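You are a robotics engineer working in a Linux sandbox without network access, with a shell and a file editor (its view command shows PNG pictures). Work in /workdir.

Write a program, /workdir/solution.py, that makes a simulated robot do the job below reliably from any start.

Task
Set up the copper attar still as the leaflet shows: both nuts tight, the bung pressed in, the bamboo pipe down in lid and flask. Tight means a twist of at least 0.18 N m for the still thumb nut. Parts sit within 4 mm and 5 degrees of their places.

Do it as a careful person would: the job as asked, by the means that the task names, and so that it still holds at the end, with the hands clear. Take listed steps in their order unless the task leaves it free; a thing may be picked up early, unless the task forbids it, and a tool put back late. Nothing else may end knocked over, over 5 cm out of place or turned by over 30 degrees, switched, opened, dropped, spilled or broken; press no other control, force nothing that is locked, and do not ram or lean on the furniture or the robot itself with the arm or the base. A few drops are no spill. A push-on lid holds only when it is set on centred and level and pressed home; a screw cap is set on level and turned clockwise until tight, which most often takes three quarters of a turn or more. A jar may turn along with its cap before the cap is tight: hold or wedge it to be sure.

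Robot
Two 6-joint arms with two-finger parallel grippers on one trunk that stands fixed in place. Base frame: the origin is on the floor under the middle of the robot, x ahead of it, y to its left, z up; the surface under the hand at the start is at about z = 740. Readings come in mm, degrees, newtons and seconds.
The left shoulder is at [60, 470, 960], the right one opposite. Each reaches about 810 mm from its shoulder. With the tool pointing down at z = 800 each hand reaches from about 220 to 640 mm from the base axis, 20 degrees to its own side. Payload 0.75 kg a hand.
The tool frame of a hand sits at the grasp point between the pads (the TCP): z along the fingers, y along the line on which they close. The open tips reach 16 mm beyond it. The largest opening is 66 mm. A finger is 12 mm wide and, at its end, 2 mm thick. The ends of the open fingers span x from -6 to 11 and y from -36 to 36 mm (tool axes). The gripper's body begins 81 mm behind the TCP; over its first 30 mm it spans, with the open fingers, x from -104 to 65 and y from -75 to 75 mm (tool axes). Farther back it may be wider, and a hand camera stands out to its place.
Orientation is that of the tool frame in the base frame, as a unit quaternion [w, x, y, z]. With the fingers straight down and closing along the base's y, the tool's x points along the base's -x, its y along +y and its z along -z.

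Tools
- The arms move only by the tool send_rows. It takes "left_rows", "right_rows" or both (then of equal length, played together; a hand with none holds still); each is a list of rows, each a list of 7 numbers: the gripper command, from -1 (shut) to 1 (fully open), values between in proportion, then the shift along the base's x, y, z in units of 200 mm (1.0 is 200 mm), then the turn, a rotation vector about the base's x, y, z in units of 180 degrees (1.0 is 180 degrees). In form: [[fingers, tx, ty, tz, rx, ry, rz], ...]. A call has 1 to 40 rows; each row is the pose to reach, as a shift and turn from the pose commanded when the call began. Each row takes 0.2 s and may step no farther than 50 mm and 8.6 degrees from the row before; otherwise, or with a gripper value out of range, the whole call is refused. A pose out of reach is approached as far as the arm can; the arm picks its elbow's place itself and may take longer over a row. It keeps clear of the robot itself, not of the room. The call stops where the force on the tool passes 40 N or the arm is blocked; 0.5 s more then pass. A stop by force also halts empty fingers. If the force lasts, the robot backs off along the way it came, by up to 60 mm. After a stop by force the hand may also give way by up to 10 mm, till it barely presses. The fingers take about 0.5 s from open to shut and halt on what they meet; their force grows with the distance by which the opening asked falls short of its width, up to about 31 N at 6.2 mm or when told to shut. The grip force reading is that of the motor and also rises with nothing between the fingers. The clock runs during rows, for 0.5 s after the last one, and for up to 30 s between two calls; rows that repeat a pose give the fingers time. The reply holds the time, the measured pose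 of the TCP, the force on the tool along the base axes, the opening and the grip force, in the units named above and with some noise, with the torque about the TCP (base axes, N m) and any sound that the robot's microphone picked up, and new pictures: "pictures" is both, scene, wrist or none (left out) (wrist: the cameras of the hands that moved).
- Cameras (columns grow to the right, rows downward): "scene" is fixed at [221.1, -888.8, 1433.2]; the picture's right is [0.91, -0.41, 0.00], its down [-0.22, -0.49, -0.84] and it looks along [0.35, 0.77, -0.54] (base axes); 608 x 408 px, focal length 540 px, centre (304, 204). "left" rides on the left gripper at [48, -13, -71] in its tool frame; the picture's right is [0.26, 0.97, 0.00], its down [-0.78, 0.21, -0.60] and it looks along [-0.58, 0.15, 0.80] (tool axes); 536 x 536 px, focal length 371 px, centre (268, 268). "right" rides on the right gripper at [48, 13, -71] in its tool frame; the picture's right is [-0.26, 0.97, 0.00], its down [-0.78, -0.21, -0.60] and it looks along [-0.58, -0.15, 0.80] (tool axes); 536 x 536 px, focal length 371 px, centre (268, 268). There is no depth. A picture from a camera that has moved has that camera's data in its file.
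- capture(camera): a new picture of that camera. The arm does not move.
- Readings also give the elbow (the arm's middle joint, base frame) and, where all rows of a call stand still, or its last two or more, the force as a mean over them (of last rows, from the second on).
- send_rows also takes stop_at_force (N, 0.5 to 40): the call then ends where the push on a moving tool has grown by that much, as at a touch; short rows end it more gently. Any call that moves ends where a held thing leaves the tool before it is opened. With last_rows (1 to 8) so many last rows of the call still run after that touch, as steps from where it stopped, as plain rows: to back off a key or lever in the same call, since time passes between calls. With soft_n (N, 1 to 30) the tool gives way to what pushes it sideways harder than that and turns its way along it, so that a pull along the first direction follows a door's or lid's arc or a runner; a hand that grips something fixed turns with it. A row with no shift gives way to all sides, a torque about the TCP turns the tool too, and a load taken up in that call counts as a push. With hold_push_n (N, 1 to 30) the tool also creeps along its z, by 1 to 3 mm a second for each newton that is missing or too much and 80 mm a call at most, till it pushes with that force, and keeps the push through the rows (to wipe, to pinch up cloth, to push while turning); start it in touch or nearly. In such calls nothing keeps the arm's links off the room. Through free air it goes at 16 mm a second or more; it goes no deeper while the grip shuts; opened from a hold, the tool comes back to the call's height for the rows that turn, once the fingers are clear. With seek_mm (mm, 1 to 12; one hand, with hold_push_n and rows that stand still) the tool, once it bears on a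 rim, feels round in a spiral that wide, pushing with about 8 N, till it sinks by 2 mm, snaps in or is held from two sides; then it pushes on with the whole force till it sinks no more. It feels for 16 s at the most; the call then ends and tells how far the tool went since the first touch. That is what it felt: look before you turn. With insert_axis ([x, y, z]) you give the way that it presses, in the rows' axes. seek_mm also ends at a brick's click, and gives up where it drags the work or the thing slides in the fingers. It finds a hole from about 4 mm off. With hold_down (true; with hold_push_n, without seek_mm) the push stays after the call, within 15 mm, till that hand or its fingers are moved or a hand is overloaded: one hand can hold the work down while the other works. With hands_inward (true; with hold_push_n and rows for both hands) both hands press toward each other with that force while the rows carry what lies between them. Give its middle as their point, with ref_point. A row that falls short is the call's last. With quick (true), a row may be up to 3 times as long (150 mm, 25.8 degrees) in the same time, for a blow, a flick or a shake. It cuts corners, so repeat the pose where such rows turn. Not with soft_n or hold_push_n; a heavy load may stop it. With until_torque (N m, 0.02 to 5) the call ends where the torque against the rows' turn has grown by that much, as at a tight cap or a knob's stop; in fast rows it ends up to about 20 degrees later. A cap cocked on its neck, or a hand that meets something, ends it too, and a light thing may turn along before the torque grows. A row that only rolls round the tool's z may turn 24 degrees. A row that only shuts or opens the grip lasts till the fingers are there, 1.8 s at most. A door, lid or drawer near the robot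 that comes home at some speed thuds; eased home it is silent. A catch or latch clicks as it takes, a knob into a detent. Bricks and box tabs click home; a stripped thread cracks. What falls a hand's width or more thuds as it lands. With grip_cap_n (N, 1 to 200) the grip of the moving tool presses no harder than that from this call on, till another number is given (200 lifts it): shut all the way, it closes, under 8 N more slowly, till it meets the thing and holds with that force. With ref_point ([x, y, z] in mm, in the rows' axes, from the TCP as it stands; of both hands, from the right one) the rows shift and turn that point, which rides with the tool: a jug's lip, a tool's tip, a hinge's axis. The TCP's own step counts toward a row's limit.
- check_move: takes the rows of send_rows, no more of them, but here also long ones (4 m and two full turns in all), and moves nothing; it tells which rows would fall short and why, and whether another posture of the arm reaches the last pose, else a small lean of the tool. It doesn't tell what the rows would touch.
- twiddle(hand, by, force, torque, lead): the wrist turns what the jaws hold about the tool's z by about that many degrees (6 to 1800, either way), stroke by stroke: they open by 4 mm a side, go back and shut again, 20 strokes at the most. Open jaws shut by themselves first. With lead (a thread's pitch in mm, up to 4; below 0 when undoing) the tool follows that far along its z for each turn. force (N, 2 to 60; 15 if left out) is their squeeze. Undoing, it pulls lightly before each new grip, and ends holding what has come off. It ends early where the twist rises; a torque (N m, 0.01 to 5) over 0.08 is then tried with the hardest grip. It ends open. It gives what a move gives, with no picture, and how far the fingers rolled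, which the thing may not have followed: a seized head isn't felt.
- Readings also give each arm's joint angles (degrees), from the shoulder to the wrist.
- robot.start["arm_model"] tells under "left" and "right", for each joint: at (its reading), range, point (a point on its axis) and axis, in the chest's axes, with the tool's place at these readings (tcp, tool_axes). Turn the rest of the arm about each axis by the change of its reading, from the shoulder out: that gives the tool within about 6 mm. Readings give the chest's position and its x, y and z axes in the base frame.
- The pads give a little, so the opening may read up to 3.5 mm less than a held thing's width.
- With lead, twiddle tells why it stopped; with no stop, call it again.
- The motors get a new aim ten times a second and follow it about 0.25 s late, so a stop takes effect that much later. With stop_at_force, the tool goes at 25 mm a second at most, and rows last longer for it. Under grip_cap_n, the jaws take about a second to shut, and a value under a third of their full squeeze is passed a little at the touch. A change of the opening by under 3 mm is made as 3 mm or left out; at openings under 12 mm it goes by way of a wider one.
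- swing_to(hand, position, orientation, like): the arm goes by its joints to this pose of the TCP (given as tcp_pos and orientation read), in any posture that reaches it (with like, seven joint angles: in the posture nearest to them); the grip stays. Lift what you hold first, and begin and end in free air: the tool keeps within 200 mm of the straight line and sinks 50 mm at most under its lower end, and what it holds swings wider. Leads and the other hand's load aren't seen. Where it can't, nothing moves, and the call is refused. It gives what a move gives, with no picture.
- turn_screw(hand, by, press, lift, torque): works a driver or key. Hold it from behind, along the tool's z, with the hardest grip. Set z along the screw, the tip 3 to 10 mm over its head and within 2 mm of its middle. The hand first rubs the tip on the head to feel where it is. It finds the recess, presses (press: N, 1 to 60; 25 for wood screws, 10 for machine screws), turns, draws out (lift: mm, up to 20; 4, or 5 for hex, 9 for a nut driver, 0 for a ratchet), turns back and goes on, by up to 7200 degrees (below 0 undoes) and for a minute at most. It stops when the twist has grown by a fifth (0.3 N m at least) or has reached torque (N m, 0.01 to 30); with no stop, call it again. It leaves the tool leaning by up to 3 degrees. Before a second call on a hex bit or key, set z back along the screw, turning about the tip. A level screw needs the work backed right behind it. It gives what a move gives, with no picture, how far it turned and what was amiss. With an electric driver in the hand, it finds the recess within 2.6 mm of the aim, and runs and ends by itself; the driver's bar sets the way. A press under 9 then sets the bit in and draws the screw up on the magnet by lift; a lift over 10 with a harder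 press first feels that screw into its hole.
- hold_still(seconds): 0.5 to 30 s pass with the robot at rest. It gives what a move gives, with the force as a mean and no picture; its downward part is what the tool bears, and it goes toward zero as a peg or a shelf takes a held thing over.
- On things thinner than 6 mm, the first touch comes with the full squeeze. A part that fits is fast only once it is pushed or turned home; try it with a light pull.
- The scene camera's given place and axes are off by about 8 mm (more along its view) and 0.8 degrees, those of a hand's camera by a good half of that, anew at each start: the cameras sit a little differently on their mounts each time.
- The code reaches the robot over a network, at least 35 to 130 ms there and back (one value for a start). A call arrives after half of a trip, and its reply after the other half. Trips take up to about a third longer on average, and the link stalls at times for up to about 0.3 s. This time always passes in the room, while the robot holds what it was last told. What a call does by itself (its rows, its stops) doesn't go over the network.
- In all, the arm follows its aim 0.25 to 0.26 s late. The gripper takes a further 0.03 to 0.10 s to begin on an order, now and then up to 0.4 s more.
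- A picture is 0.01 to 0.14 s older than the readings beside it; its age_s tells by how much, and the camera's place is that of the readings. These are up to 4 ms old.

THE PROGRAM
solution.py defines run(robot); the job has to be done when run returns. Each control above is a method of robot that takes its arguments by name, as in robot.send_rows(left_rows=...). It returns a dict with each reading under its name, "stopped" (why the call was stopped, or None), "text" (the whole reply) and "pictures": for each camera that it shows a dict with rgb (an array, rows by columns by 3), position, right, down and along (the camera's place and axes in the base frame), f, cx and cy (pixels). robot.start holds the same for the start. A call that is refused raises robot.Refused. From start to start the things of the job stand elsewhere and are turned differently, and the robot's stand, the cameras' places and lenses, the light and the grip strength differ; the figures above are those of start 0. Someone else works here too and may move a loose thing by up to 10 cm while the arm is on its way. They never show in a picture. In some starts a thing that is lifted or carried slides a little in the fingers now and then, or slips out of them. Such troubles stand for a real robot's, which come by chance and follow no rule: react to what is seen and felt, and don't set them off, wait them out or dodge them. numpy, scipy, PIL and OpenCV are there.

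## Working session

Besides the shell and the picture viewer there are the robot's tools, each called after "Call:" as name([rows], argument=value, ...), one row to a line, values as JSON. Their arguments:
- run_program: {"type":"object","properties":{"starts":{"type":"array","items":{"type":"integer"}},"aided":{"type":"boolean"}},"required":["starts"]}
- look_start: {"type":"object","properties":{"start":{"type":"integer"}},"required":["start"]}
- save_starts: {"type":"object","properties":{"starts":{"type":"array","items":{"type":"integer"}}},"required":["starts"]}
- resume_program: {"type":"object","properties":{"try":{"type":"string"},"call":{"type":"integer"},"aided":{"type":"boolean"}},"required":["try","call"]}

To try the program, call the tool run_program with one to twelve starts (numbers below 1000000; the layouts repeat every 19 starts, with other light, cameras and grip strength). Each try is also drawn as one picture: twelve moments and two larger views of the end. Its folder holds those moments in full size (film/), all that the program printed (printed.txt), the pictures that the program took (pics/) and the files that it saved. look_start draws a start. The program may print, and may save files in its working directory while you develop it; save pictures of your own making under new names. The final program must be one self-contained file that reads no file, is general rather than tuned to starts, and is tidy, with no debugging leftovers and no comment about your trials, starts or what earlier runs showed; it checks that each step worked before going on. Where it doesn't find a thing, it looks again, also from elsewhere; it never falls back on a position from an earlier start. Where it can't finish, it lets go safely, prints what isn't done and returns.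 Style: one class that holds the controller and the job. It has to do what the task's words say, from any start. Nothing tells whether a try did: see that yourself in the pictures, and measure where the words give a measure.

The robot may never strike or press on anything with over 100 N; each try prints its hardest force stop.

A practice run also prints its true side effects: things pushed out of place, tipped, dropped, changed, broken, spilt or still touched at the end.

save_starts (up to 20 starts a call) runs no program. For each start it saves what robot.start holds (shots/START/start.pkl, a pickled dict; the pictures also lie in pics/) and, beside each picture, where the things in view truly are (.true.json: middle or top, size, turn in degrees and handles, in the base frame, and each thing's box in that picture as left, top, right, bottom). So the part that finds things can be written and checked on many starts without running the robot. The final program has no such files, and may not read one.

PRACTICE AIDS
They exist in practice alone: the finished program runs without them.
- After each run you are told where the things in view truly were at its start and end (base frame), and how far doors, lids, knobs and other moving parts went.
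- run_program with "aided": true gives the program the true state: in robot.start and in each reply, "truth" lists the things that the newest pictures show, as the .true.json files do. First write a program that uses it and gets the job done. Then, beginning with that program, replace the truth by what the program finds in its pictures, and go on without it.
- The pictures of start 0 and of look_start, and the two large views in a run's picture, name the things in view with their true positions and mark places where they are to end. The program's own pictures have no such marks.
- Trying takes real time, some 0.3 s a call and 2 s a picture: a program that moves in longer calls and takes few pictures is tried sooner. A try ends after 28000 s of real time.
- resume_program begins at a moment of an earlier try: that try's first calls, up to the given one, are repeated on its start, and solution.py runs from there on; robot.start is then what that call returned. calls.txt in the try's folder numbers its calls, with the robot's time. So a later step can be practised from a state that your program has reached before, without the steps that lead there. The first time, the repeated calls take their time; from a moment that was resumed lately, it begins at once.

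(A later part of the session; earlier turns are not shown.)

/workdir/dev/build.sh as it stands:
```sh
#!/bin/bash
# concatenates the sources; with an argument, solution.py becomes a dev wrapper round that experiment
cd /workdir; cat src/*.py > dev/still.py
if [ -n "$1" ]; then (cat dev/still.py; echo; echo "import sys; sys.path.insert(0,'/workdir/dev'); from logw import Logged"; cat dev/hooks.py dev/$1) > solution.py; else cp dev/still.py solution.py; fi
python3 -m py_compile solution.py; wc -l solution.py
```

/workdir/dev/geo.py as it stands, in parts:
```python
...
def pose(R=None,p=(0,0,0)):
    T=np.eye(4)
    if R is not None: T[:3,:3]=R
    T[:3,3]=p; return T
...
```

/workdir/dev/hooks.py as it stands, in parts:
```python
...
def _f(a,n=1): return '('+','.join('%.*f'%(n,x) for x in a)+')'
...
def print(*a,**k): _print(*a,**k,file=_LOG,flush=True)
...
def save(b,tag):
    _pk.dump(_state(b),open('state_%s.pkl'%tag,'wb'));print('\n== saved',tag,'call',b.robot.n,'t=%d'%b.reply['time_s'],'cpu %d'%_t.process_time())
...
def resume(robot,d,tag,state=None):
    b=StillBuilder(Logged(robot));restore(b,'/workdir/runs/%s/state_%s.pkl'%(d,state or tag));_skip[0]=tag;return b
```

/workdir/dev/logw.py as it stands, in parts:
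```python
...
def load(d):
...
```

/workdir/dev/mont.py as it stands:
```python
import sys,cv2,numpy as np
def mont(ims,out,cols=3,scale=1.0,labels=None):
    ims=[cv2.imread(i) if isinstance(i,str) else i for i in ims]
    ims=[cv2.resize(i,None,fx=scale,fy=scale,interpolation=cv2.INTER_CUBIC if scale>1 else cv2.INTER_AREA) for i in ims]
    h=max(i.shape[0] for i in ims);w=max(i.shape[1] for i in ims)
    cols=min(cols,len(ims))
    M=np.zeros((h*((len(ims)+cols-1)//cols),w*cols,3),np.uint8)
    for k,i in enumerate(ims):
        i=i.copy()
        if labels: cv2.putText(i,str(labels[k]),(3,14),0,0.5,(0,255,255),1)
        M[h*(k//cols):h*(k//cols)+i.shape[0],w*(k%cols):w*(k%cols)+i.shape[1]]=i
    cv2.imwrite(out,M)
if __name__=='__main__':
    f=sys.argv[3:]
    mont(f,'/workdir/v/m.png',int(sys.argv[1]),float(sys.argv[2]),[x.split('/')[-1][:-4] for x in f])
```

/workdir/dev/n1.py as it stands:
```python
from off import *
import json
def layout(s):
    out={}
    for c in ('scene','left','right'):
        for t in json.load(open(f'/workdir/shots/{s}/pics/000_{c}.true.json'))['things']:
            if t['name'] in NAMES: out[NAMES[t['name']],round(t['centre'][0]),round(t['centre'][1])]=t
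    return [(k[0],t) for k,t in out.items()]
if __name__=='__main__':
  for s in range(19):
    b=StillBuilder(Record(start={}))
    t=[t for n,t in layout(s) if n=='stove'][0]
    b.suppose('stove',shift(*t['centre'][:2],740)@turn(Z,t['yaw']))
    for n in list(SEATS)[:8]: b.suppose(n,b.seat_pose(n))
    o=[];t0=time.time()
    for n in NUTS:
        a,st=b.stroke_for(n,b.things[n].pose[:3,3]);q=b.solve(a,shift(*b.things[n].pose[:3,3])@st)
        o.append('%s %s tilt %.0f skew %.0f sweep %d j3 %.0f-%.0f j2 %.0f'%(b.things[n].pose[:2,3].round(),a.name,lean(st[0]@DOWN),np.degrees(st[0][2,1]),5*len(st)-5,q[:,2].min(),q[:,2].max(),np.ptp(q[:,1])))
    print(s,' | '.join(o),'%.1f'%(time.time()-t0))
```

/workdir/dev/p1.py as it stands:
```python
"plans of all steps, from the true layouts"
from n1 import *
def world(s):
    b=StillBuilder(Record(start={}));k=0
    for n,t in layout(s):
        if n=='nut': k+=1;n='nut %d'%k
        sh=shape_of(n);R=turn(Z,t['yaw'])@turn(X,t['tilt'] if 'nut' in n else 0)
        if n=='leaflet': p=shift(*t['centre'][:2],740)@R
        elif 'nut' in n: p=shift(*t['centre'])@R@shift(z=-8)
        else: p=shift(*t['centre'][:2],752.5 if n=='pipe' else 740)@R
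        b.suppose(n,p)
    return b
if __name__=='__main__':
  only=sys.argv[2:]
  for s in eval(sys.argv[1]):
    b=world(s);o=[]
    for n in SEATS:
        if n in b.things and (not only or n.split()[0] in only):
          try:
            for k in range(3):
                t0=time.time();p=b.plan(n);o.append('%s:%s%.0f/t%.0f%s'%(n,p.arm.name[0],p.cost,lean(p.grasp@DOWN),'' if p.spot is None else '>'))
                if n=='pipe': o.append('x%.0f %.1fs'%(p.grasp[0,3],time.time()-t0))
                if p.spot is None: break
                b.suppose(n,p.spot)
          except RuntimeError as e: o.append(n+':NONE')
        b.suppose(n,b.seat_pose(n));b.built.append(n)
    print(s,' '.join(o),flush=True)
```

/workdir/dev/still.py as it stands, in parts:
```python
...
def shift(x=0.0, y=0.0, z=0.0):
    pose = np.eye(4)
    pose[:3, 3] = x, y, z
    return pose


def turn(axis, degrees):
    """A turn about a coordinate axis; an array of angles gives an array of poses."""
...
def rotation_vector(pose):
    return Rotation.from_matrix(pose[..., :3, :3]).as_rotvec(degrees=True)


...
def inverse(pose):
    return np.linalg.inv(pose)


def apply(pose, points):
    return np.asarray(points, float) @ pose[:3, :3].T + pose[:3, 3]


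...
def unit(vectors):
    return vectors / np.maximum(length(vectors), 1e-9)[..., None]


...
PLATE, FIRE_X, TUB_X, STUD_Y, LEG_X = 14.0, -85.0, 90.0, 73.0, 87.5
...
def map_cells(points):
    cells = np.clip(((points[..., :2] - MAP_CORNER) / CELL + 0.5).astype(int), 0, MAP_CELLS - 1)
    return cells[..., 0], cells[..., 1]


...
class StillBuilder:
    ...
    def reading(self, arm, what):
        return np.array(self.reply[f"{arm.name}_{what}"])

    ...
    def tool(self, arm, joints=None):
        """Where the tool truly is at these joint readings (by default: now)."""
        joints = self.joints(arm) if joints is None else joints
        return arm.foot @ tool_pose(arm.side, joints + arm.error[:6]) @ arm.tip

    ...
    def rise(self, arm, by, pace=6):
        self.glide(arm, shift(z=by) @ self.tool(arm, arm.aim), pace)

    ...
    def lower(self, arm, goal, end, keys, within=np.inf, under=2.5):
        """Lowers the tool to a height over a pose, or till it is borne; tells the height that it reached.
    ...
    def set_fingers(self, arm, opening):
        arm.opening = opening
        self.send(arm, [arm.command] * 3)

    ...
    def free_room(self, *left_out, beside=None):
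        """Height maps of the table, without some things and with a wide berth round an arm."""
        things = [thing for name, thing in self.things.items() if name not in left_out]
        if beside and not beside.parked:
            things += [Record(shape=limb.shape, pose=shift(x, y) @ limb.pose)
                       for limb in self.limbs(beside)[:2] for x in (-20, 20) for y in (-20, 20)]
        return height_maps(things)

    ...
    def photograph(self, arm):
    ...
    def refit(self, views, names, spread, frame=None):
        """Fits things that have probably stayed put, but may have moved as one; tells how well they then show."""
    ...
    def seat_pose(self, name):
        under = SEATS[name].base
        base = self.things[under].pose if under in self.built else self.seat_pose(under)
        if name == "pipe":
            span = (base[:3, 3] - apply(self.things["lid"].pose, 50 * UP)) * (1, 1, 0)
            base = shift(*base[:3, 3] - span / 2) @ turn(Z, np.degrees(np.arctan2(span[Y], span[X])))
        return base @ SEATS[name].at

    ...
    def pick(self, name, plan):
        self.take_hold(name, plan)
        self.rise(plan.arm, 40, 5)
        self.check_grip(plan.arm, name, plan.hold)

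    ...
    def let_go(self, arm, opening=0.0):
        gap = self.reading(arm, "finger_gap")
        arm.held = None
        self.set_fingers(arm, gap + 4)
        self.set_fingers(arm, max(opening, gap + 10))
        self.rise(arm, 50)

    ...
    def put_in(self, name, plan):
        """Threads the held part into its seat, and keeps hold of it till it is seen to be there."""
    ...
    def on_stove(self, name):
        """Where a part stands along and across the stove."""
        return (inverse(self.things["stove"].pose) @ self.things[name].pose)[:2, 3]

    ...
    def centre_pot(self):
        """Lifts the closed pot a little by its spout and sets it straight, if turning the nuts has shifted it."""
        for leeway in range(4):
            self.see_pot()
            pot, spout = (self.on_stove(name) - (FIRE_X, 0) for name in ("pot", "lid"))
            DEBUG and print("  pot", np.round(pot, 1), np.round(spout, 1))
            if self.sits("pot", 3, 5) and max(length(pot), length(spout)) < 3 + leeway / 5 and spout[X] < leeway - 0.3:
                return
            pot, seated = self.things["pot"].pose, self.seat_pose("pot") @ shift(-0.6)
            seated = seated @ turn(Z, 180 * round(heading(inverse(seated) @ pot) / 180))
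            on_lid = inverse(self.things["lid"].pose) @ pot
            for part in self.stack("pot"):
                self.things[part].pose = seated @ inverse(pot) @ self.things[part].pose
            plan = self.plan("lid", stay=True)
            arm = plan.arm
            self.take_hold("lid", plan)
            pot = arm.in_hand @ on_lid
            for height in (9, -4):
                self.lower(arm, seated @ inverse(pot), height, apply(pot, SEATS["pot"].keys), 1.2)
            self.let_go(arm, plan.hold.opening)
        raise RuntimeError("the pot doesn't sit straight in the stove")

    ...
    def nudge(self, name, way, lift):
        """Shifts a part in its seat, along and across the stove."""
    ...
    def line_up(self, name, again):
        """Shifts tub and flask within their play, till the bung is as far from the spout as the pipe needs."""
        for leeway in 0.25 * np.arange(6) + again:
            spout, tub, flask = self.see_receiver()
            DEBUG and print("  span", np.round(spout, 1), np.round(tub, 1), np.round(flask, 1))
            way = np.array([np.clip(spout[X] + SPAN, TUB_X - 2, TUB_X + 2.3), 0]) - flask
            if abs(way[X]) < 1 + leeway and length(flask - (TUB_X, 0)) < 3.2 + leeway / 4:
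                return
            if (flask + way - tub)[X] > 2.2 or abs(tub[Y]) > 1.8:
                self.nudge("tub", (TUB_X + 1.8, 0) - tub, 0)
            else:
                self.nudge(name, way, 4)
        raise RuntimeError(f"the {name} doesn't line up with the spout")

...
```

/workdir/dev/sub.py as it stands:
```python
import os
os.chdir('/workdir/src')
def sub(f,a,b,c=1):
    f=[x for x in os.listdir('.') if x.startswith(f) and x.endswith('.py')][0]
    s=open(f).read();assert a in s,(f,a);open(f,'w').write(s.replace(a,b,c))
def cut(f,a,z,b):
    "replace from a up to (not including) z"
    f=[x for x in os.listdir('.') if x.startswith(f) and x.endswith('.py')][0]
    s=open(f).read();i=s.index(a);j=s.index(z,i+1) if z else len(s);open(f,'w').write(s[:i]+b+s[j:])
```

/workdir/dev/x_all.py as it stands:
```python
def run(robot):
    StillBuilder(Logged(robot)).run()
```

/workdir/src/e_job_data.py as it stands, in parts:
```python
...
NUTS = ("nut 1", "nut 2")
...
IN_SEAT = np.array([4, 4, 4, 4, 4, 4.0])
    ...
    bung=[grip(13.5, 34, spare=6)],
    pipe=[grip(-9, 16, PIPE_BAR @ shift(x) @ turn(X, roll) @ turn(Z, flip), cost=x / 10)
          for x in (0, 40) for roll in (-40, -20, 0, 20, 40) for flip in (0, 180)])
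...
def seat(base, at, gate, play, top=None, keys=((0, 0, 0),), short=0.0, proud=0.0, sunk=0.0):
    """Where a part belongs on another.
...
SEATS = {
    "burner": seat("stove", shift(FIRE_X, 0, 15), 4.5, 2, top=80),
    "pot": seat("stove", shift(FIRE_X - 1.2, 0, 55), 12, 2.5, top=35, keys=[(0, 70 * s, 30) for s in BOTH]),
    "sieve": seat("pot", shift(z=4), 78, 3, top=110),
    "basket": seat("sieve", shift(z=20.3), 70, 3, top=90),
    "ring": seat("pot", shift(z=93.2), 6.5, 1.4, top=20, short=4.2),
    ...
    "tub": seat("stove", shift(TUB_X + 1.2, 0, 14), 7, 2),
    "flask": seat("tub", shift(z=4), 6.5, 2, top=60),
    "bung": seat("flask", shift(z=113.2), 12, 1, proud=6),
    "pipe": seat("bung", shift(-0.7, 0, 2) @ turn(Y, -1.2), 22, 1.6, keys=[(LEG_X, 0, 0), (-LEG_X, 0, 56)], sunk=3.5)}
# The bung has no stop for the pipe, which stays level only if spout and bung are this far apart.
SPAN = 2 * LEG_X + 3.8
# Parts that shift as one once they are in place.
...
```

```bash
cd /workdir; cat runs/040_start0/dev.txt
```

```text
== saved line__flask call 0 t=2326 cpu 0
  stove [0.88, 0.85]  lid [0.9, 0.88]  tub [0.45, 0.7]  flask [0.43, 0.85]  truth [('lid', '(552,89,923)', 86.0, 0), ('tub', '(544,-83,787)', -119.0, 0), ('flask', '(545,-81,821)', -119.0, 0), ('bung', '(545,-81,884)', -11.0, 0)]
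  span [-84.6   0.2] [88.2  0.5] [86.9  0.6]
 plan tub right cost 7.4 tilt 9 w 3.2 at (545,-77,754) lean 0 
  confirm#11 0.74 34.6/3.4 18.4/3.0 11.2/0.8 7.6/0.2 5.7/0.2 |  confirm#17 0.53 2.4/0.4 -0.9/2.0 -1.9/1.6 -1.9/0.8 | 0.0/3.6 0.0/3.6 -0.1/3.2 -0.4/2.7 -0.5/2.4 -0.6/2.3 -0.7/2.2 -0.7/2.1 -0.5/2.2 -0.7/2.3 -0.5/1.6 -0.5/1.6 -0.7/1.9 -0.8/1.8 -0.8/1.8 -0.6/1.6 -0.6/1.6 -0.3/1.6 0.4/1.7 0.3/1.7 0.3/1.8 0.4/1.5 |  stove [0.87, 0.84]  lid [0.89, 0.86]  tub [0.85, 0.81]  flask [0.87, 0.84]  truth [('lid', '(552,89,923)', 86.0, 0), ('tub', '(544,-87,787)', -118.0, 0), ('flask', '(545,-86,821)', -117.0, 0), ('bung', '(545,-86,884)', -9.0, 0)]
  span [-84.9   0.4] [92.3  0.6] [91.2  1. ]

== saved insta_pipe call 55 t=2407 cpu 18
  misfit 380.5 z-129.6 t1.2
 plan pipe right cost 9.8 tilt 44 w 16 at (427,-357,752) lean 0 
  confirm#59 0.82 32.8/3.2 15.9/3.0 10.6/0.8 7.8/0.2 6.0/0.7 |  confirm#65 0.86 1.7/1.2 0.7/0.9 -0.5/1.0 -1.2/2.7 -0.4/2.1 -0.5/0.4 |  gap 14.6
  lid [0.92, 0.9]  bung [0.84, 0.8]  pipe [0.76, 0.81]  hold#80 (1.8,-0.1,-0.1,1.5,-0.6,0.8)
 37.5/3.9 32.7/1.4 32.4/1.0 32.6/1.0 32.8/1.1 27.2/1.7 |  lid [0.91, 0.88]  bung [0.89, 0.85]  pipe [0.85, 0.81]  hold#88 (2.1,-0.0,-0.2,1.4,-0.6,0.8)
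 26.4/1.5 26.5/1.4 24.8/1.3 24.7/0.9 23.8/2.1 23.8/1.3 23.9/1.3 23.9/1.3 22.5/2.5 23.1/1.3 22.8/0.7 | 21.8/1.8 18.6/1.0 10.0/0.8 4.9/0.7 -1.1/0.6 |  lid [0.91, 0.9]  bung [0.88, 0.85]  pipe [0.84, 0.82]  hold#106 (2.2,0.1,0.1,1.5,-0.4,0.9)
  misfit 0.6 z-1.3 t0.8
  bung [0.77, 0.84]  pipe [0.46, 0.71]  misfit 3.3 z-9.3 t5.6
  inspect#116 0.74 False
Setback: the pipe hasn't stayed in its seat.
Not done: install pipe.
  bung [0.87, 0.86]  pipe [0.78, 0.8]  misfit 3.4 z-9.0 t5.2
  inspect#121 0.83 False
[-84.55128834   0.35441409] [87.62673836  1.24158161] 1.2354968143312544
  bung [0.83, 0.82]  pipe [0.82, 0.79]  misfit 3.2 z-8.7 t5.7
  inspect#127 0.82 False
[-84.55128834   0.35441409] [87.87005811  1.47685831] 1.239856659872918
```

```bash
cd /workdir/dev; cat > st.py <<'E'
"st.py run call tag: a snapshot's state as a state file"
import pickle,sys
d='/workdir/runs/'+sys.argv[1];f=open(d+'/views.pkl','rb')
while 1:
    e=pickle.load(f)
    if e[1]==int(sys.argv[2]): pickle.dump(e[2],open(d+'/state_%s.pkl'%sys.argv[3],'wb'));print(e[0]);break
E
python3 st.py 040_start0 106 in; tail -30 ../runs/040_start0/calls.txt | cut -c1-100 | head -12
cat > x_p.py <<'E'
def _rep(b,tag):
    views=[b.photograph(a) for a in b.arms if not a.parked]
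    for names in (['lid'],['flask','bung'],['pipe']): b.refit(views,names,IN_SEAT)
    s=inverse(b.things['stove'].pose);P=s@b.things['pipe'].pose
    print('\n',tag,'spout',_f(apply(s@b.things['lid'].pose,[0,0,50])),'foot',_f(b.on_stove('flask')),'bung',_f(b.on_stove('bung')),'short',_f(apply(P,[-LEG_X,0,56])),'long',_f(apply(P,[LEG_X,0,0])),'rot',_f(rotation_vector(P)))
def run(robot):
    b=resume(robot,'040_start0','in');arm=b.arms[1]
    print(np.round(b.tool(arm),2))
    _rep(b,'held')
    arm.held=None
    for g in (12,15.5,19,24,30,46):
        b.set_fingers(arm,g);_rep(b,'gap %.1f'%b.reading(arm,'finger_gap'))
    b.rise(arm,50);_rep(b,'up')
E
cd /workdir; dev/build.sh x_p.py
```

```text
hold pipe
1331 2482.9 s send_rows
1332 2484.0 s send_rows
1333 2485.2 s send_rows
1334 2486.4 s send_rows
1335 2487.8 s send_rows
1336 2489.0 s send_rows
1337 2490.1 s send_rows
1338 2490.2 s capture
1339 2490.4 s capture
1340 2495.2 s send_rows
1341 2496.7 s send_rows
1342 2499.3 s send_rows
1951 solution.py
```

Call:
resume_program(try="040_start0", call=1339)

```text
start 0: the program ran to its end; ended at 2526 s after 23 calls; force stops 0; side effects: none; picture: runs/041_start0/film.png
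truly, at the start (base frame, mm): clay stove middle [548.0, 5.0, 787.0], turned -93.0 degrees; spirit burner middle [315.0, 437.0, 757.0], turned -21.0 degrees; still pot middle [592.0, 264.0, 800.0], turned -90.0 degrees; steam sieve middle [640.0, 437.0, 785.0], turned 104.0 degrees; petal basket middle [467.0, 431.0, 770.0], turned -102.0 degrees; sealing ring middle [360.0, 85.0, 744.0], turned -90.0 degrees; still lid middle [355.0, 260.0, 766.0], turned -5.0 degrees; cooling tub middle [542.0, -304.0, 772.0], turned -97.0 degrees; receiver flask middle [711.0, -442.0, 802.0], turned -157.0 degrees; bamboo pipe middle [424.0, -362.0, 811.0], turned -87.0 degrees; still thumb nut middle [387.0, -152.0, 748.0], turned 92.0 degrees; still thumb nut middle [366.0, -94.0, 748.0], turned 32.0 degrees; cork bung middle [392.0, -216.0, 752.0], turned -98.0 degrees; nut holder middle [342.0, -46.0, 750.0], turned -105.0 degrees; pipe holder middle [424.0, -362.0, 782.0], turned -87.0 degrees
truly, at the end (base frame, mm): clay stove middle [548.0, 5.0, 787.0], turned -93.0 degrees; still pot middle [554.0, 90.0, 855.0], turned -95.0 degrees; sealing ring middle [554.0, 89.0, 893.0], turned -131.0 degrees; still lid middle [552.0, 89.0, 923.0], turned 86.0 degrees; cooling tub middle [544.0, -87.0, 787.0], turned -118.0 degrees; receiver flask middle [544.0, -84.0, 822.0], turned -117.0 degrees; bamboo pipe middle [549.0, 2.0, 925.0], turned -92.0 degrees; still thumb nut middle [481.0, 96.0, 908.0], turned -146.0 degrees; still thumb nut middle [626.0, 83.0, 908.0], turned 39.0 degrees; cork bung middle [544.0, -83.0, 884.0], turned -9.0 degrees; nut holder middle [342.0, -46.0, 750.0], turned -105.0 degrees; leaflet middle [816.0, -60.0, 873.0], turned -81.0 degrees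; pipe holder middle [423.0, -362.0, 782.0], turned -87.0 degrees
```

```bash
cd /workdir; cat runs/041_start0/dev.txt
```

```text
[[ -0.15   0.93   0.34 545.93]
 [  0.78  -0.1    0.62  -1.02]
 [  0.6    0.36  -0.71 967.29]
 [  0.     0.     0.     1.  ]]
  lid [0.9, 0.87]  flask [0.88, 0.86]  pipe [0.81, 0.77]
 held spout (-84.4,0.5,206.8) foot (90.1,1.2) bung (90.3,1.2) short (-86.3,-0.0,187.8) long (89.2,0.8,133.6) rot (-0.4,-0.6,0.4)
  lid [0.91, 0.9]  flask [0.88, 0.86]  pipe [0.83, 0.76]
 gap 14.9 spout (-84.3,0.7,206.9) foot (90.0,1.1) bung (90.3,1.3) short (-86.3,0.3,187.7) long (89.4,1.0,133.9) rot (-0.5,-0.7,0.4)
  lid [0.91, 0.88]  flask [0.87, 0.84]  pipe [0.5, 0.77]
 gap 15.2 spout (-84.5,0.6,206.9) foot (90.1,1.1) bung (87.3,2.0) short (-85.7,0.2,190.3) long (85.5,2.0,123.5) rot (-1.9,3.6,1.3)
  lid [0.92, 0.88]  flask [0.86, 0.84]  pipe [0.75, 0.79]
 gap 19.2 spout (-84.4,0.6,206.9) foot (89.9,1.0) bung (88.1,0.5) short (-84.4,-0.8,188.8) long (86.0,-0.7,120.1) rot (-3.5,4.2,1.3)
  lid [0.91, 0.88]  flask [0.88, 0.86]  pipe [0.83, 0.8]
 gap 24.2 spout (-84.4,0.6,206.9) foot (89.8,0.8) bung (88.1,0.4) short (-84.4,-0.7,188.6) long (86.1,-0.6,120.3) rot (-3.4,4.1,1.2)
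  lid [0.92, 0.89]  flask [0.89, 0.87]  pipe [0.84, 0.81]
 gap 30.4 spout (-84.4,0.6,206.9) foot (89.8,1.0) bung (88.1,0.5) short (-84.5,-0.5,188.4) long (86.2,-0.5,120.2) rot (-3.4,4.0,1.2)
  lid [0.91, 0.89]  flask [0.91, 0.88]  pipe [0.84, 0.81]
 gap 46.2 spout (-84.4,0.7,206.9) foot (89.8,1.0) bung (88.1,0.6) short (-84.5,-0.4,188.4) long (86.2,-0.4,120.2) rot (-3.4,4.1,1.2)
  lid [0.95, 0.92]  flask [0.9, 0.87]  pipe [0.79, 0.76]
 up spout (-84.4,0.2,206.8) foot (89.7,0.9) bung (88.1,0.4) short (-84.3,-0.9,188.5) long (86.2,-0.7,120.1) rot (-3.5,4.1,1.3)
```

```bash
cd /workdir/dev; python3 - <<'E'
from logw import load
for d,a,z in ((40,99,110),(41,0,30),(39,163,174)):
  for n,name,kw,r in load(d):
    if a<=n<=z and name=='send_rows' and 'right_rows' in kw:
        print(d,n,len(kw['right_rows']),r['right_tcp_pos'],r['right_wrist_force'],r['right_finger_gap'],r['right_finger_force'],r.get('heard'))
E
python3 - <<'E'
from off import *
L=load(41);P=[(e[0],k,v['rgb']) for e in L if e[1]=='capture' for k,v in e[3]['pictures'].items()]
sel=[p for p in P if p[0] in (1,2,7,8,10,11)]
sel=sel[::2]+sel[1::2]
mont([p[2][...,::-1].copy() for p in sel],'../v/m.png',3,1,[str(p[:2]) for p in sel])
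E
```

```text
40 99 2 [542.6, 0.6, 983.5] [5.2, 5.0, -1.9] 14.6 30.9 None
40 100 3 [541.9, 1.7, 982.3] [5.0, 5.1, 0.2] 14.6 30.5 None
40 101 2 [542.1, 0.9, 979.3] [8.7, 7.1, 1.3] 14.6 30.9 None
40 102 4 [541.6, 1.1, 970.6] [5.2, 4.7, 1.2] 14.6 31.2 None
40 103 3 [540.8, 1.1, 965.5] [2.8, 2.2, 2.1] 14.6 30.7 None
40 104 2 [541.0, 1.0, 959.6] [-9.1, -7.7, -1.4] 14.6 31.1 None
40 107 3 [541.0, 1.5, 959.2] [-10.4, -6.9, -0.6] 18.6 0.1 None
40 108 3 [541.3, 1.3, 958.6] [-9.6, -7.9, -1.3] 29.4 0.1 None
40 109 10 [543.7, 1.4, 1003.1] [-0.8, -0.2, -4.4] 29.4 0.1 None
41 3 3 [541.3, 1.4, 959.6] [-9.8, -7.8, -1.1] 14.9 12.8 None
41 6 3 [541.8, 2.3, 960.8] [-0.4, 0.5, 1.8] 15.2 7.1 None
41 9 3 [542.8, 1.1, 959.5] [-4.7, -3.0, 0.0] 19.2 0.0 None
41 12 3 [542.7, 1.0, 959.4] [-7.7, -5.9, -0.8] 24.2 0.0 None
41 15 3 [543.0, 0.5, 959.3] [-4.5, -5.7, -1.2] 30.4 0.1 None
41 18 3 [542.8, 0.5, 959.2] [-7.2, -7.8, -0.6] 46.2 0.0 None
41 21 10 [544.5, 0.2, 1001.3] [0.2, 0.7, -4.9] 46.2 0.1 None
39 163 3 [542.3, -4.3, 962.8] [5.9, 5.3, -3.0] 14.6 31.3 None
39 164 2 [542.1, -4.4, 962.7] [8.5, 8.2, 0.2] 14.6 31.0 None
39 165 2 [542.4, -4.2, 962.9] [6.1, 5.0, -0.5] 14.6 30.4 None
39 166 2 [541.7, -2.7, 963.5] [5.3, 5.6, 1.1] 14.6 31.4 None
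39 167 2 [541.9, -4.0, 960.1] [7.2, 6.0, 0.9] 14.6 31.0 None
39 170 3 [541.2, -4.5, 959.2] [-3.8, -3.5, -2.7] 18.6 0.0 None
39 171 3 [541.7, -4.3, 959.7] [6.3, 5.1, 1.0] 29.4 0.0 None
39 172 10 [542.8, -4.3, 1009.8] [-10.9, -9.5, -3.3] 29.4 0.1 None
```

View /workdir/v/m.png

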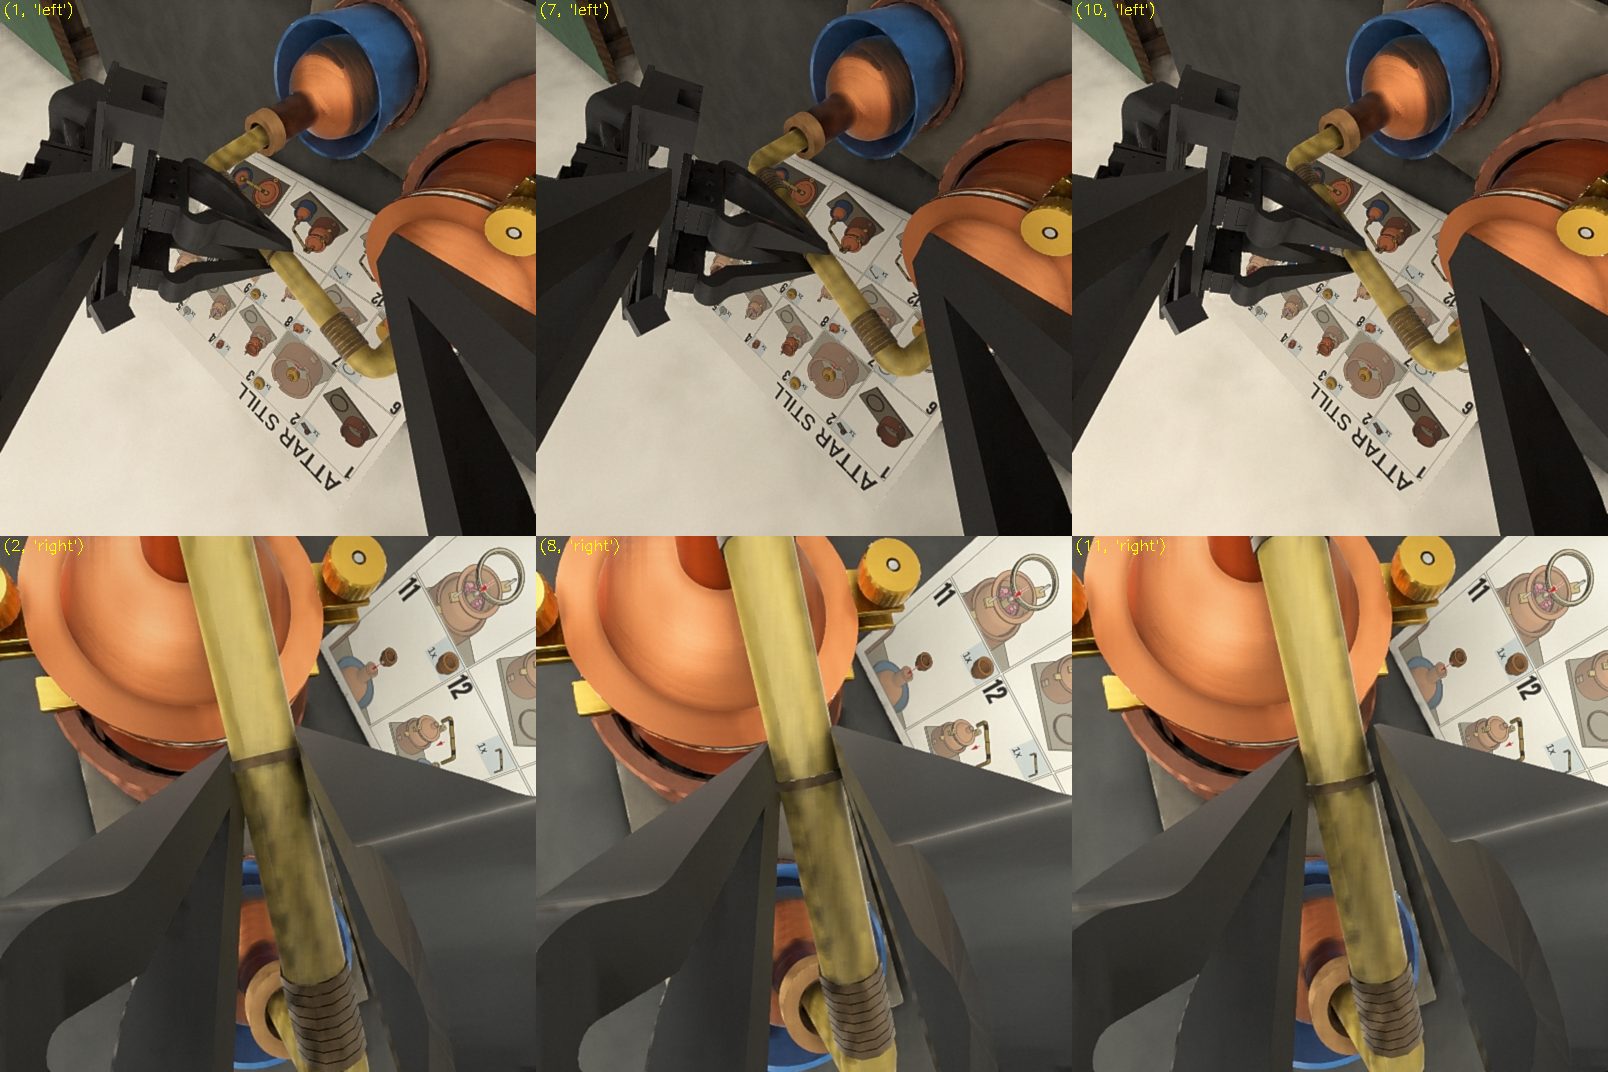

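```bash
cd /workdir/dev; python3 - <<'E'
from sub import *
sub('e_','turn(Z, flip), cost=x / 10)','turn(Z, flip), 15, x / 10 + abs(roll) / 8)')
E
sed -n 1,5p x_p.py >> hooks.py
cat > x_p.py <<'E'
def run(robot):
    b=resume(robot,'035_start0','insta_pipe')
    b.centre_pot();save(b,'pot')
    b.line_up('flask',False);save(b,'lined')
    name='pipe'
    plan=b.plan(name);arm=plan.arm
    b.pick(name,plan)
    b.put_in(name,plan)
    save(b,'in');print(np.round(b.tool(arm),2))
    _rep(b,'held')
    b.let_go(arm,plan.hold.opening)
    _rep(b,'up')
    b.reply=b.robot.hold_still(seconds=30)
    _rep(b,'later')
E
cd /workdir; dev/build.sh x_p.py
```

```text
1957 solution.py
```

Call:
resume_program(try="035_start0", call=1233)

```text
start 0: the program ran to its end; ended at 2655 s after 163 calls; force stops 0; side effects: none; picture: runs/042_start0/film.png
truly, at the start (base frame, mm): clay stove middle [548.0, 5.0, 787.0], turned -93.0 degrees; spirit burner middle [315.0, 437.0, 757.0], turned -21.0 degrees; still pot middle [592.0, 264.0, 800.0], turned -90.0 degrees; steam sieve middle [640.0, 437.0, 785.0], turned 104.0 degrees; petal basket middle [467.0, 431.0, 770.0], turned -102.0 degrees; sealing ring middle [360.0, 85.0, 744.0], turned -90.0 degrees; still lid middle [355.0, 260.0, 766.0], turned -5.0 degrees; cooling tub middle [542.0, -304.0, 772.0], turned -97.0 degrees; receiver flask middle [711.0, -442.0, 802.0], turned -157.0 degrees; bamboo pipe middle [424.0, -362.0, 811.0], turned -87.0 degrees; still thumb nut middle [387.0, -152.0, 748.0], turned 92.0 degrees; still thumb nut middle [366.0, -94.0, 748.0], turned 32.0 degrees; cork bung middle [392.0, -216.0, 752.0], turned -98.0 degrees; nut holder middle [342.0, -46.0, 750.0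], turned -105.0 degrees; pipe holder middle [424.0, -362.0, 782.0], turned -87.0 degrees
truly, at the end (base frame, mm): clay stove middle [548.0, 5.0, 787.0], turned -93.0 degrees; still pot middle [554.0, 90.0, 855.0], turned -95.0 degrees; sealing ring middle [555.0, 90.0, 893.0], turned -130.0 degrees; still lid middle [553.0, 90.0, 923.0], turned 86.0 degrees; cooling tub middle [543.0, -86.0, 787.0], turned -117.0 degrees; receiver flask middle [544.0, -85.0, 822.0], turned -117.0 degrees; bamboo pipe middle [549.0, 2.0, 927.0], turned -93.0 degrees; still thumb nut middle [482.0, 96.0, 908.0], turned -145.0 degrees; still thumb nut middle [627.0, 85.0, 908.0], turned 40.0 degrees; cork bung middle [544.0, -85.0, 884.0], turned -9.0 degrees; leaflet middle [816.0, -60.0, 873.0], turned -81.0 degrees; nut holder middle [342.0, -46.0, 750.0], turned -105.0 degrees; pipe holder middle [423.0, -363.0, 782.0], turned -87.0 degrees
```

```bash
cd /workdir; cat runs/042_start0/dev.txt
```

```text
  stove [0.89, 0.82]  pot [0.81, 0.78]  lid [0.89, 0.86]  nut 1 [0.76, 0.88]  nut 2 [0.89, 0.85]  pot [0.2 1. ] [-0.   0.1]
  misfit 3.4 z0.4 t0.1
 plan lid left cost 2.5 tilt 26 w 26 at (551,97,897) lean 0 
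  confirm#8 0.98 35.7/0.3 20.8/0.5 10.3/0.7 7.5/0.6 5.0/0.8 |  confirm#14 0.98 -1.5/0.9 -1.5/1.3 -1.5/0.9 | 0.8/1.3 1.7/4.6 3.1/5.6 4.8/5.0 8.0/1.1 | 4.3/1.4 2.5/2.5 2.1/3.1 2.2/4.0 1.5/2.2 1.1/3.5 |  stove [0.9, 0.85]  pot [0.82, 0.8]  lid [0.91, 0.88]  nut 1 [0.89, 0.87]  nut 2 [0.85, 0.92]  pot [-2.  1.] [-0.8  0.8]
  misfit 1.6 z0.3 t0.4

== saved pot call 39 t=2403 cpu 21
  stove [0.88, 0.86]  lid [0.88, 0.85]  tub [0.41, 0.7]  flask [0.56, 0.85]  span [-85.1   1. ] [88.5  0.6] [86.9  0.9]
 plan tub right cost 7.4 tilt 8 w 3.2 at (545,-77,754) lean 0 
  confirm#48 0.62 33.8/4.3 17.3/2.0 11.4/0.4 7.9/0.4 7.1/0.4 5.8/0.7 |  confirm#55 0.56 2.2/1.4 -1.7/1.6 -2.3/2.1 -2.9/0.5 -1.6/0.6 | 0.0/2.8 -0.1/1.9 -0.1/1.9 -0.7/1.6 -0.8/1.6 -0.6/1.4 -0.6/1.4 -0.6/1.4 -0.6/1.4 -0.4/0.8 |  stove [0.85, 0.84]  lid [0.88, 0.86]  tub [0.8, 0.81]  flask [0.88, 0.87]  span [-85.2   1. ] [91.5 -0.5] [90.5 -0.3]
 plan flask right cost 3.2 tilt 21 w 29.5 at (544,-79,759) lean 0 
  confirm#83 0.81 34.4/3.8 19.5/3.4 10.3/1.8 6.1/0.3 |  confirm#88 0.86 3.0/0.6 -0.8/0.7 | 0.3/4.9 2.3/4.5 2.9/1.8 2.8/1.3 | 3.5/1.8 3.7/2.5 0.8/0.9 0.8/0.9 0.7/1.4 0.7/1.4 0.4/1.4 0.4/0.7 |  stove [0.92, 0.89]  lid [0.94, 0.91]  tub [0.88, 0.85]  flask [0.87, 0.86]  span [-85.5   0.7] [91.2 -0.7] [90.9  0.6]

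== saved lined call 115 t=2545 cpu 52
 plan pipe right cost 12.3 tilt 44 w 16 at (427,-357,752) lean 0 
  confirm#118 0.83 31.5/3.4 15.6/2.1 10.9/0.6 8.2/0.3 6.6/0.3 |  confirm#124 0.86 2.8/1.5 1.5/1.4 0.1/0.8 |  gap 14.6
  lid [0.92, 0.89]  bung [0.83, 0.79]  pipe [0.63, 0.78]  hold#137 (2.0,0.3,-1.2,-3.0,-0.8,-1.0)
 38.8/3.2 28.0/1.3 |  lid [0.94, 0.91]  bung [0.87, 0.82]  pipe [0.81, 0.78]  hold#141 (2.2,0.3,-1.3,-2.7,-0.8,-1.0)
 31.3/2.9 28.4/1.2 26.3/0.9 25.3/1.6 25.2/0.6 | 20.4/0.7 7.3/1.3 4.3/1.5 1.9/1.7 0.6/0.3 |  lid [0.94, 0.89]  bung [0.85, 0.84]  pipe [0.82, 0.77]  hold#153 (2.3,0.4,-1.2,-2.7,-0.6,-0.9)
  misfit 0.5 z0.5 t0.8

== saved in call 153 t=2610 cpu 63
[[ -0.12   0.95   0.27 546.99]
 [  0.78  -0.08   0.62   0.11]
 [  0.62   0.29  -0.73 968.33]
 [  0.     0.     0.     1.  ]]
  lid [0.94, 0.91]  flask [0.88, 0.87]  pipe [0.83, 0.8]
 held spout (-85.4,0.7,207.2) foot (90.0,0.6) bung (90.1,0.7) short (-86.6,0.1,189.5) long (89.1,0.3,135.7) rot (-0.6,-0.7,0.3)
  lid [0.95, 0.92]  flask [0.88, 0.86]  pipe [0.6, 0.77]
 up spout (-85.4,0.4,207.3) foot (89.7,0.5) bung (89.2,0.6) short (-84.7,-0.1,188.6) long (87.6,0.4,125.1) rot (-1.0,2.5,0.5)
  lid [0.94, 0.9]  flask [0.88, 0.85]  pipe [0.81, 0.79]
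 later spout (-85.4,0.4,207.4) foot (89.6,0.5) bung (89.2,0.5) short (-84.8,-0.1,188.6) long (87.7,0.5,125.2) rot (-0.9,2.4,0.5)
```

```bash
cd /workdir/dev; python3 - <<'E'
from sub import *
sub('e_','shift(-0.7, 0, 2) @ turn(Y, -1.2)','shift(0.7, 0, 2) @ turn(Y, -0.7)')
sub('e_','sunk=3.5','sunk=4.5')
sub('e_','SPAN = 2 * LEG_X + 3.8','SPAN = 2 * LEG_X + 4')
sub('i_','TUB_X - 2, TUB_X + 2.3)','TUB_X - 2, TUB_X + 2.6)')
sub('i_','< 3.2 + leeway / 4','< 3.6')
sub('i_','for leeway in 0.25 * np.arange(6) + again:','for leeway in 0.15 * np.arange(6) + again:')
sub('i_','self.nudge(name, way, 4)','self.nudge(name, way + 0.7 * unit(way), 4)')
sub('e_','"flask": seat("tub", shift(z=4), 6.5, 2, top=60)','"flask": seat("tub", shift(1.2, 0, 4), 6.5, 2, top=60)')
sub('h_','''        if name == "pipe":
            span = (base''','''        if name == "flask":
            base = shift(*(base - self.things["stove"].pose)[:3, 3]) @ self.things["stove"].pose
        if name == "pipe":
            span = (base''')
sub('h_','for leeway in range(4):','for leeway in np.linspace(0, 3, 5):')
sub('h_','< 3 + leeway / 5 and spout[X] < leeway - 0.3','< 3.3 + leeway / 6 and spout[X] < leeway - 0.9')
sub('h_','self.seat_pose("pot") @ shift(-0.6)','self.seat_pose("pot") @ shift(-1)')
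E
cd /workdir; dev/build.sh x_p.py
```

```text
1959 solution.py
```

Call:
resume_program(try="035_start0", call=1233)

```text
start 0: the program ran to its end; ended at 2674 s after 172 calls; force stops 0; side effects: none; picture: runs/043_start0/film.png
truly, at the start (base frame, mm): clay stove middle [548.0, 5.0, 787.0], turned -93.0 degrees; spirit burner middle [315.0, 437.0, 757.0], turned -21.0 degrees; still pot middle [592.0, 264.0, 800.0], turned -90.0 degrees; steam sieve middle [640.0, 437.0, 785.0], turned 104.0 degrees; petal basket middle [467.0, 431.0, 770.0], turned -102.0 degrees; sealing ring middle [360.0, 85.0, 744.0], turned -90.0 degrees; still lid middle [355.0, 260.0, 766.0], turned -5.0 degrees; cooling tub middle [542.0, -304.0, 772.0], turned -97.0 degrees; receiver flask middle [711.0, -442.0, 802.0], turned -157.0 degrees; bamboo pipe middle [424.0, -362.0, 811.0], turned -87.0 degrees; still thumb nut middle [387.0, -152.0, 748.0], turned 92.0 degrees; still thumb nut middle [366.0, -94.0, 748.0], turned 32.0 degrees; cork bung middle [392.0, -216.0, 752.0], turned -98.0 degrees; nut holder middle [342.0, -46.0, 750.0], turned -105.0 degrees; pipe holder middle [424.0, -362.0, 782.0], turned -87.0 degrees
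truly, at the end (base frame, mm): clay stove middle [548.0, 5.0, 787.0], turned -93.0 degrees; still pot middle [554.0, 90.0, 855.0], turned -95.0 degrees; sealing ring middle [554.0, 89.0, 893.0], turned -131.0 degrees; still lid middle [553.0, 90.0, 923.0], turned 86.0 degrees; cooling tub middle [543.0, -86.0, 787.0], turned -120.0 degrees; receiver flask middle [544.0, -87.0, 822.0], turned -119.0 degrees; bamboo pipe middle [549.0, 1.0, 929.0], turned -93.0 degrees; still thumb nut middle [482.0, 96.0, 908.0], turned -146.0 degrees; still thumb nut middle [627.0, 84.0, 908.0], turned 39.0 degrees; cork bung middle [544.0, -86.0, 884.0], turned -11.0 degrees; nut holder middle [342.0, -46.0, 750.0], turned -105.0 degrees; leaflet middle [816.0, -60.0, 873.0], turned -81.0 degrees; pipe holder middle [423.0, -362.0, 782.0], turned -87.0 degrees
```

```bash
cd /workdir; cat runs/043_start0/dev.txt
```

```text
  stove [0.9, 0.86]  pot [0.81, 0.79]  lid [0.9, 0.86]  nut 1 [0.84, 0.9]  nut 2 [0.91, 0.84]  pot [0.2 0.8] [-0.   0.1]
  misfit 3.4 z0.5 t0.1
 plan lid left cost 2.5 tilt 26 w 26 at (551,97,897) lean 0 
  confirm#8 0.97 38.2/0.7 32.1/0.5 15.4/1.0 10.6/0.7 8.7/0.3 7.0/0.1 6.2/0.2 |  confirm#16 0.97 0.3/1.5 0.9/0.7 0.9/0.7 1.4/1.8 -1.1/0.2 | 0.6/2.1 1.6/5.7 3.5/6.9 9.3/4.7 11.0/1.7 11.5/1.3 10.6/3.1 8.0/1.5 | 0.8/1.7 0.8/1.8 0.7/2.1 0.8/3.3 0.8/3.3!2 0.8/3.8!4 |  stove [0.86, 0.82]  pot [0.79, 0.79]  lid [0.89, 0.87]  nut 1 [0.9, 0.85]  nut 2 [0.9, 0.9]  pot [-0.6  1.7] [-0.4  0.9]
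  misfit 3.4 z0.3 t0.2

== saved pot call 46 t=2412 cpu 19
  stove [0.89, 0.86]  lid [0.86, 0.84]  tub [0.72, 0.69]  flask [0.29, 0.85]  span [-84.8   1.1] [88.4  0.6] [86.8  0.6]
 plan tub right cost 7.4 tilt 21 w 3.2 at (545,-77,755) lean 0 
  confirm#56 0.93 34.0/3.7 17.6/1.4 11.5/1.6 8.9/0.6 6.1/1.1 |  confirm#62 0.79 2.6/0.4 -0.1/0.7 | -0.0/3.6 -0.1/2.8 -0.4/1.9 -0.4/1.7 -0.4/1.6 -0.5/1.0 -0.4/0.9 |  stove [0.94, 0.91]  lid [0.93, 0.91]  tub [0.89, 0.84]  flask [0.89, 0.86]  span [-84.8   0.7] [91.6 -0.1] [90.3  0.5]
 plan flask right cost 3.2 tilt 21 w 29.5 at (544,-79,759) lean 0 
  confirm#86 0.83 32.7/4.2 18.5/3.0 10.4/1.6 5.7/0.6 |  confirm#91 0.83 3.5/0.7 2.0/0.8 -1.7/1.2 -3.9/2.1 -1.3/1.5 -0.7/0.6 | -0.0/2.5 2.7/2.8 8.5/3.3 4.3/0.9 | 1.9/0.4 1.2/0.3 1.0/0.4 1.2/0.5 0.3/0.1 |  stove [0.93, 0.9]  lid [0.92, 0.89]  tub [0.9, 0.86]  flask [0.88, 0.86]  span [-84.8   0.7] [91.5 -0.1] [92.6  1. ]

== saved lined call 119 t=2557 cpu 50
 plan pipe right cost 12.0 tilt 40 w 16 at (427,-357,752) lean 0 
  confirm#122 0.82 32.1/3.0 17.0/2.6 10.8/1.0 9.4/0.4 6.2/0.4 |  confirm#128 0.86 1.6/1.1 -0.2/0.8 |  gap 14.6
  lid [0.93, 0.89]  bung [0.86, 0.82]  pipe [0.8, 0.78]  hold#139 (0.8,-0.1,-0.0,-0.4,0.1,-0.4)
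 35.1/3.9 27.3/1.7 27.8/2.6 28.0/1.4 |  lid [0.92, 0.88]  bung [0.89, 0.85]  pipe [0.82, 0.82]  hold#145 (2.4,0.6,-0.3,-0.7,-0.3,-0.4)
 32.7/3.2 29.7/2.4 26.7/1.6 27.1/1.6 23.6/2.4 26.8/0.8 25.6/0.7 25.1/1.1 25.1/1.1 | 18.8/2.0 5.3/0.5 4.9/1.1 2.8/0.6 2.6/1.0 -1.9/0.8 |  lid [0.88, 0.83]  bung [0.87, 0.84]  pipe [0.8, 0.79]  hold#162 (2.6,0.5,-0.3,-0.7,-0.2,-0.3)
  misfit 0.5 z-1.9 t0.7

== saved in call 162 t=2626 cpu 63
[[ -0.1    0.94   0.33 545.66]
 [  0.83  -0.1    0.55  -3.91]
 [  0.55   0.33  -0.77 966.86]
 [  0.     0.     0.     1.  ]]
  lid [0.86, 0.85]  flask [0.88, 0.86]  pipe [0.81, 0.8]
 held spout (-84.2,0.8,207.2) foot (91.9,0.7) bung (92.1,0.7) short (-83.2,0.5,188.3) long (91.7,0.9,131.7) rot (0.3,0.2,0.0)
  lid [0.93, 0.9]  flask [0.9, 0.87]  pipe [0.8, 0.78]
 up spout (-84.8,0.7,207.1) foot (91.8,0.8) bung (91.3,0.9) short (-83.5,0.6,188.1) long (90.4,1.2,128.7) rot (0.6,1.1,-0.0)
  lid [0.93, 0.9]  flask [0.89, 0.86]  pipe [0.82, 0.78]
 later spout (-85.0,0.6,207.2) foot (91.8,0.8) bung (91.2,0.9) short (-83.4,0.6,188.3) long (90.3,1.2,128.3) rot (0.6,1.3,0.0)
```

```bash
cd /workdir/dev; python3 - <<'E'
from sub import *
sub('h_','''            for height in (9, -4):
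                self.lower(arm, seated @ inverse(pot), height, apply(pot, SEATS["pot"].keys), 1.2)
''','''            for height, within in ((9, 2.5), (4, 1), (0.5, 0.8)):
                self.lower(arm, seated @ inverse(pot), height, apply(pot, SEATS["pot"].keys), within)
''')
E
cd ..; dev/build.sh x_all.py; cd dev; python3 - <<'E'
from p1 import *
ims=[]
for s in (13,8,9,11):
    b=world(s)
    h=b.free_room()[0]
    im=cv2.applyColorMap(np.uint8(np.clip((h-740)*1.2,0,255)),cv2.COLORMAP_JET)
    for n in NUTS:
        c=map_cells(b.things[n].pose[:3,3]);cv2.circle(im,(int(c[1]),int(c[0])),9,(255,255,255),1)
        print(s,n,b.things[n].pose[:3,3],b.on_stove(n))
    ims.append(im[50:520,100:800][::-1,::-1].copy())
mont(ims,'../v/m.png',2,1,['13','8','9','11'])
E
```

```text
1947 solution.py
13 nut 1 [585.  72. 740.] [-72. 120.]
13 nut 2 [ 272. -277.  740.] [ 277. -193.]
8 nut 1 [637. -68. 740.] [ 18. 122.]
8 nut 2 [382.  56. 748.] [-106. -133.]
9 nut 1 [ 304. -167.  740.] [ 167. -161.]
9 nut 2 [599. -81. 740.] [ 81. 134.]Traceback (most recent call last):
  File "<stdin>", line 8, in <module>
KeyError: 'nut 1'
```

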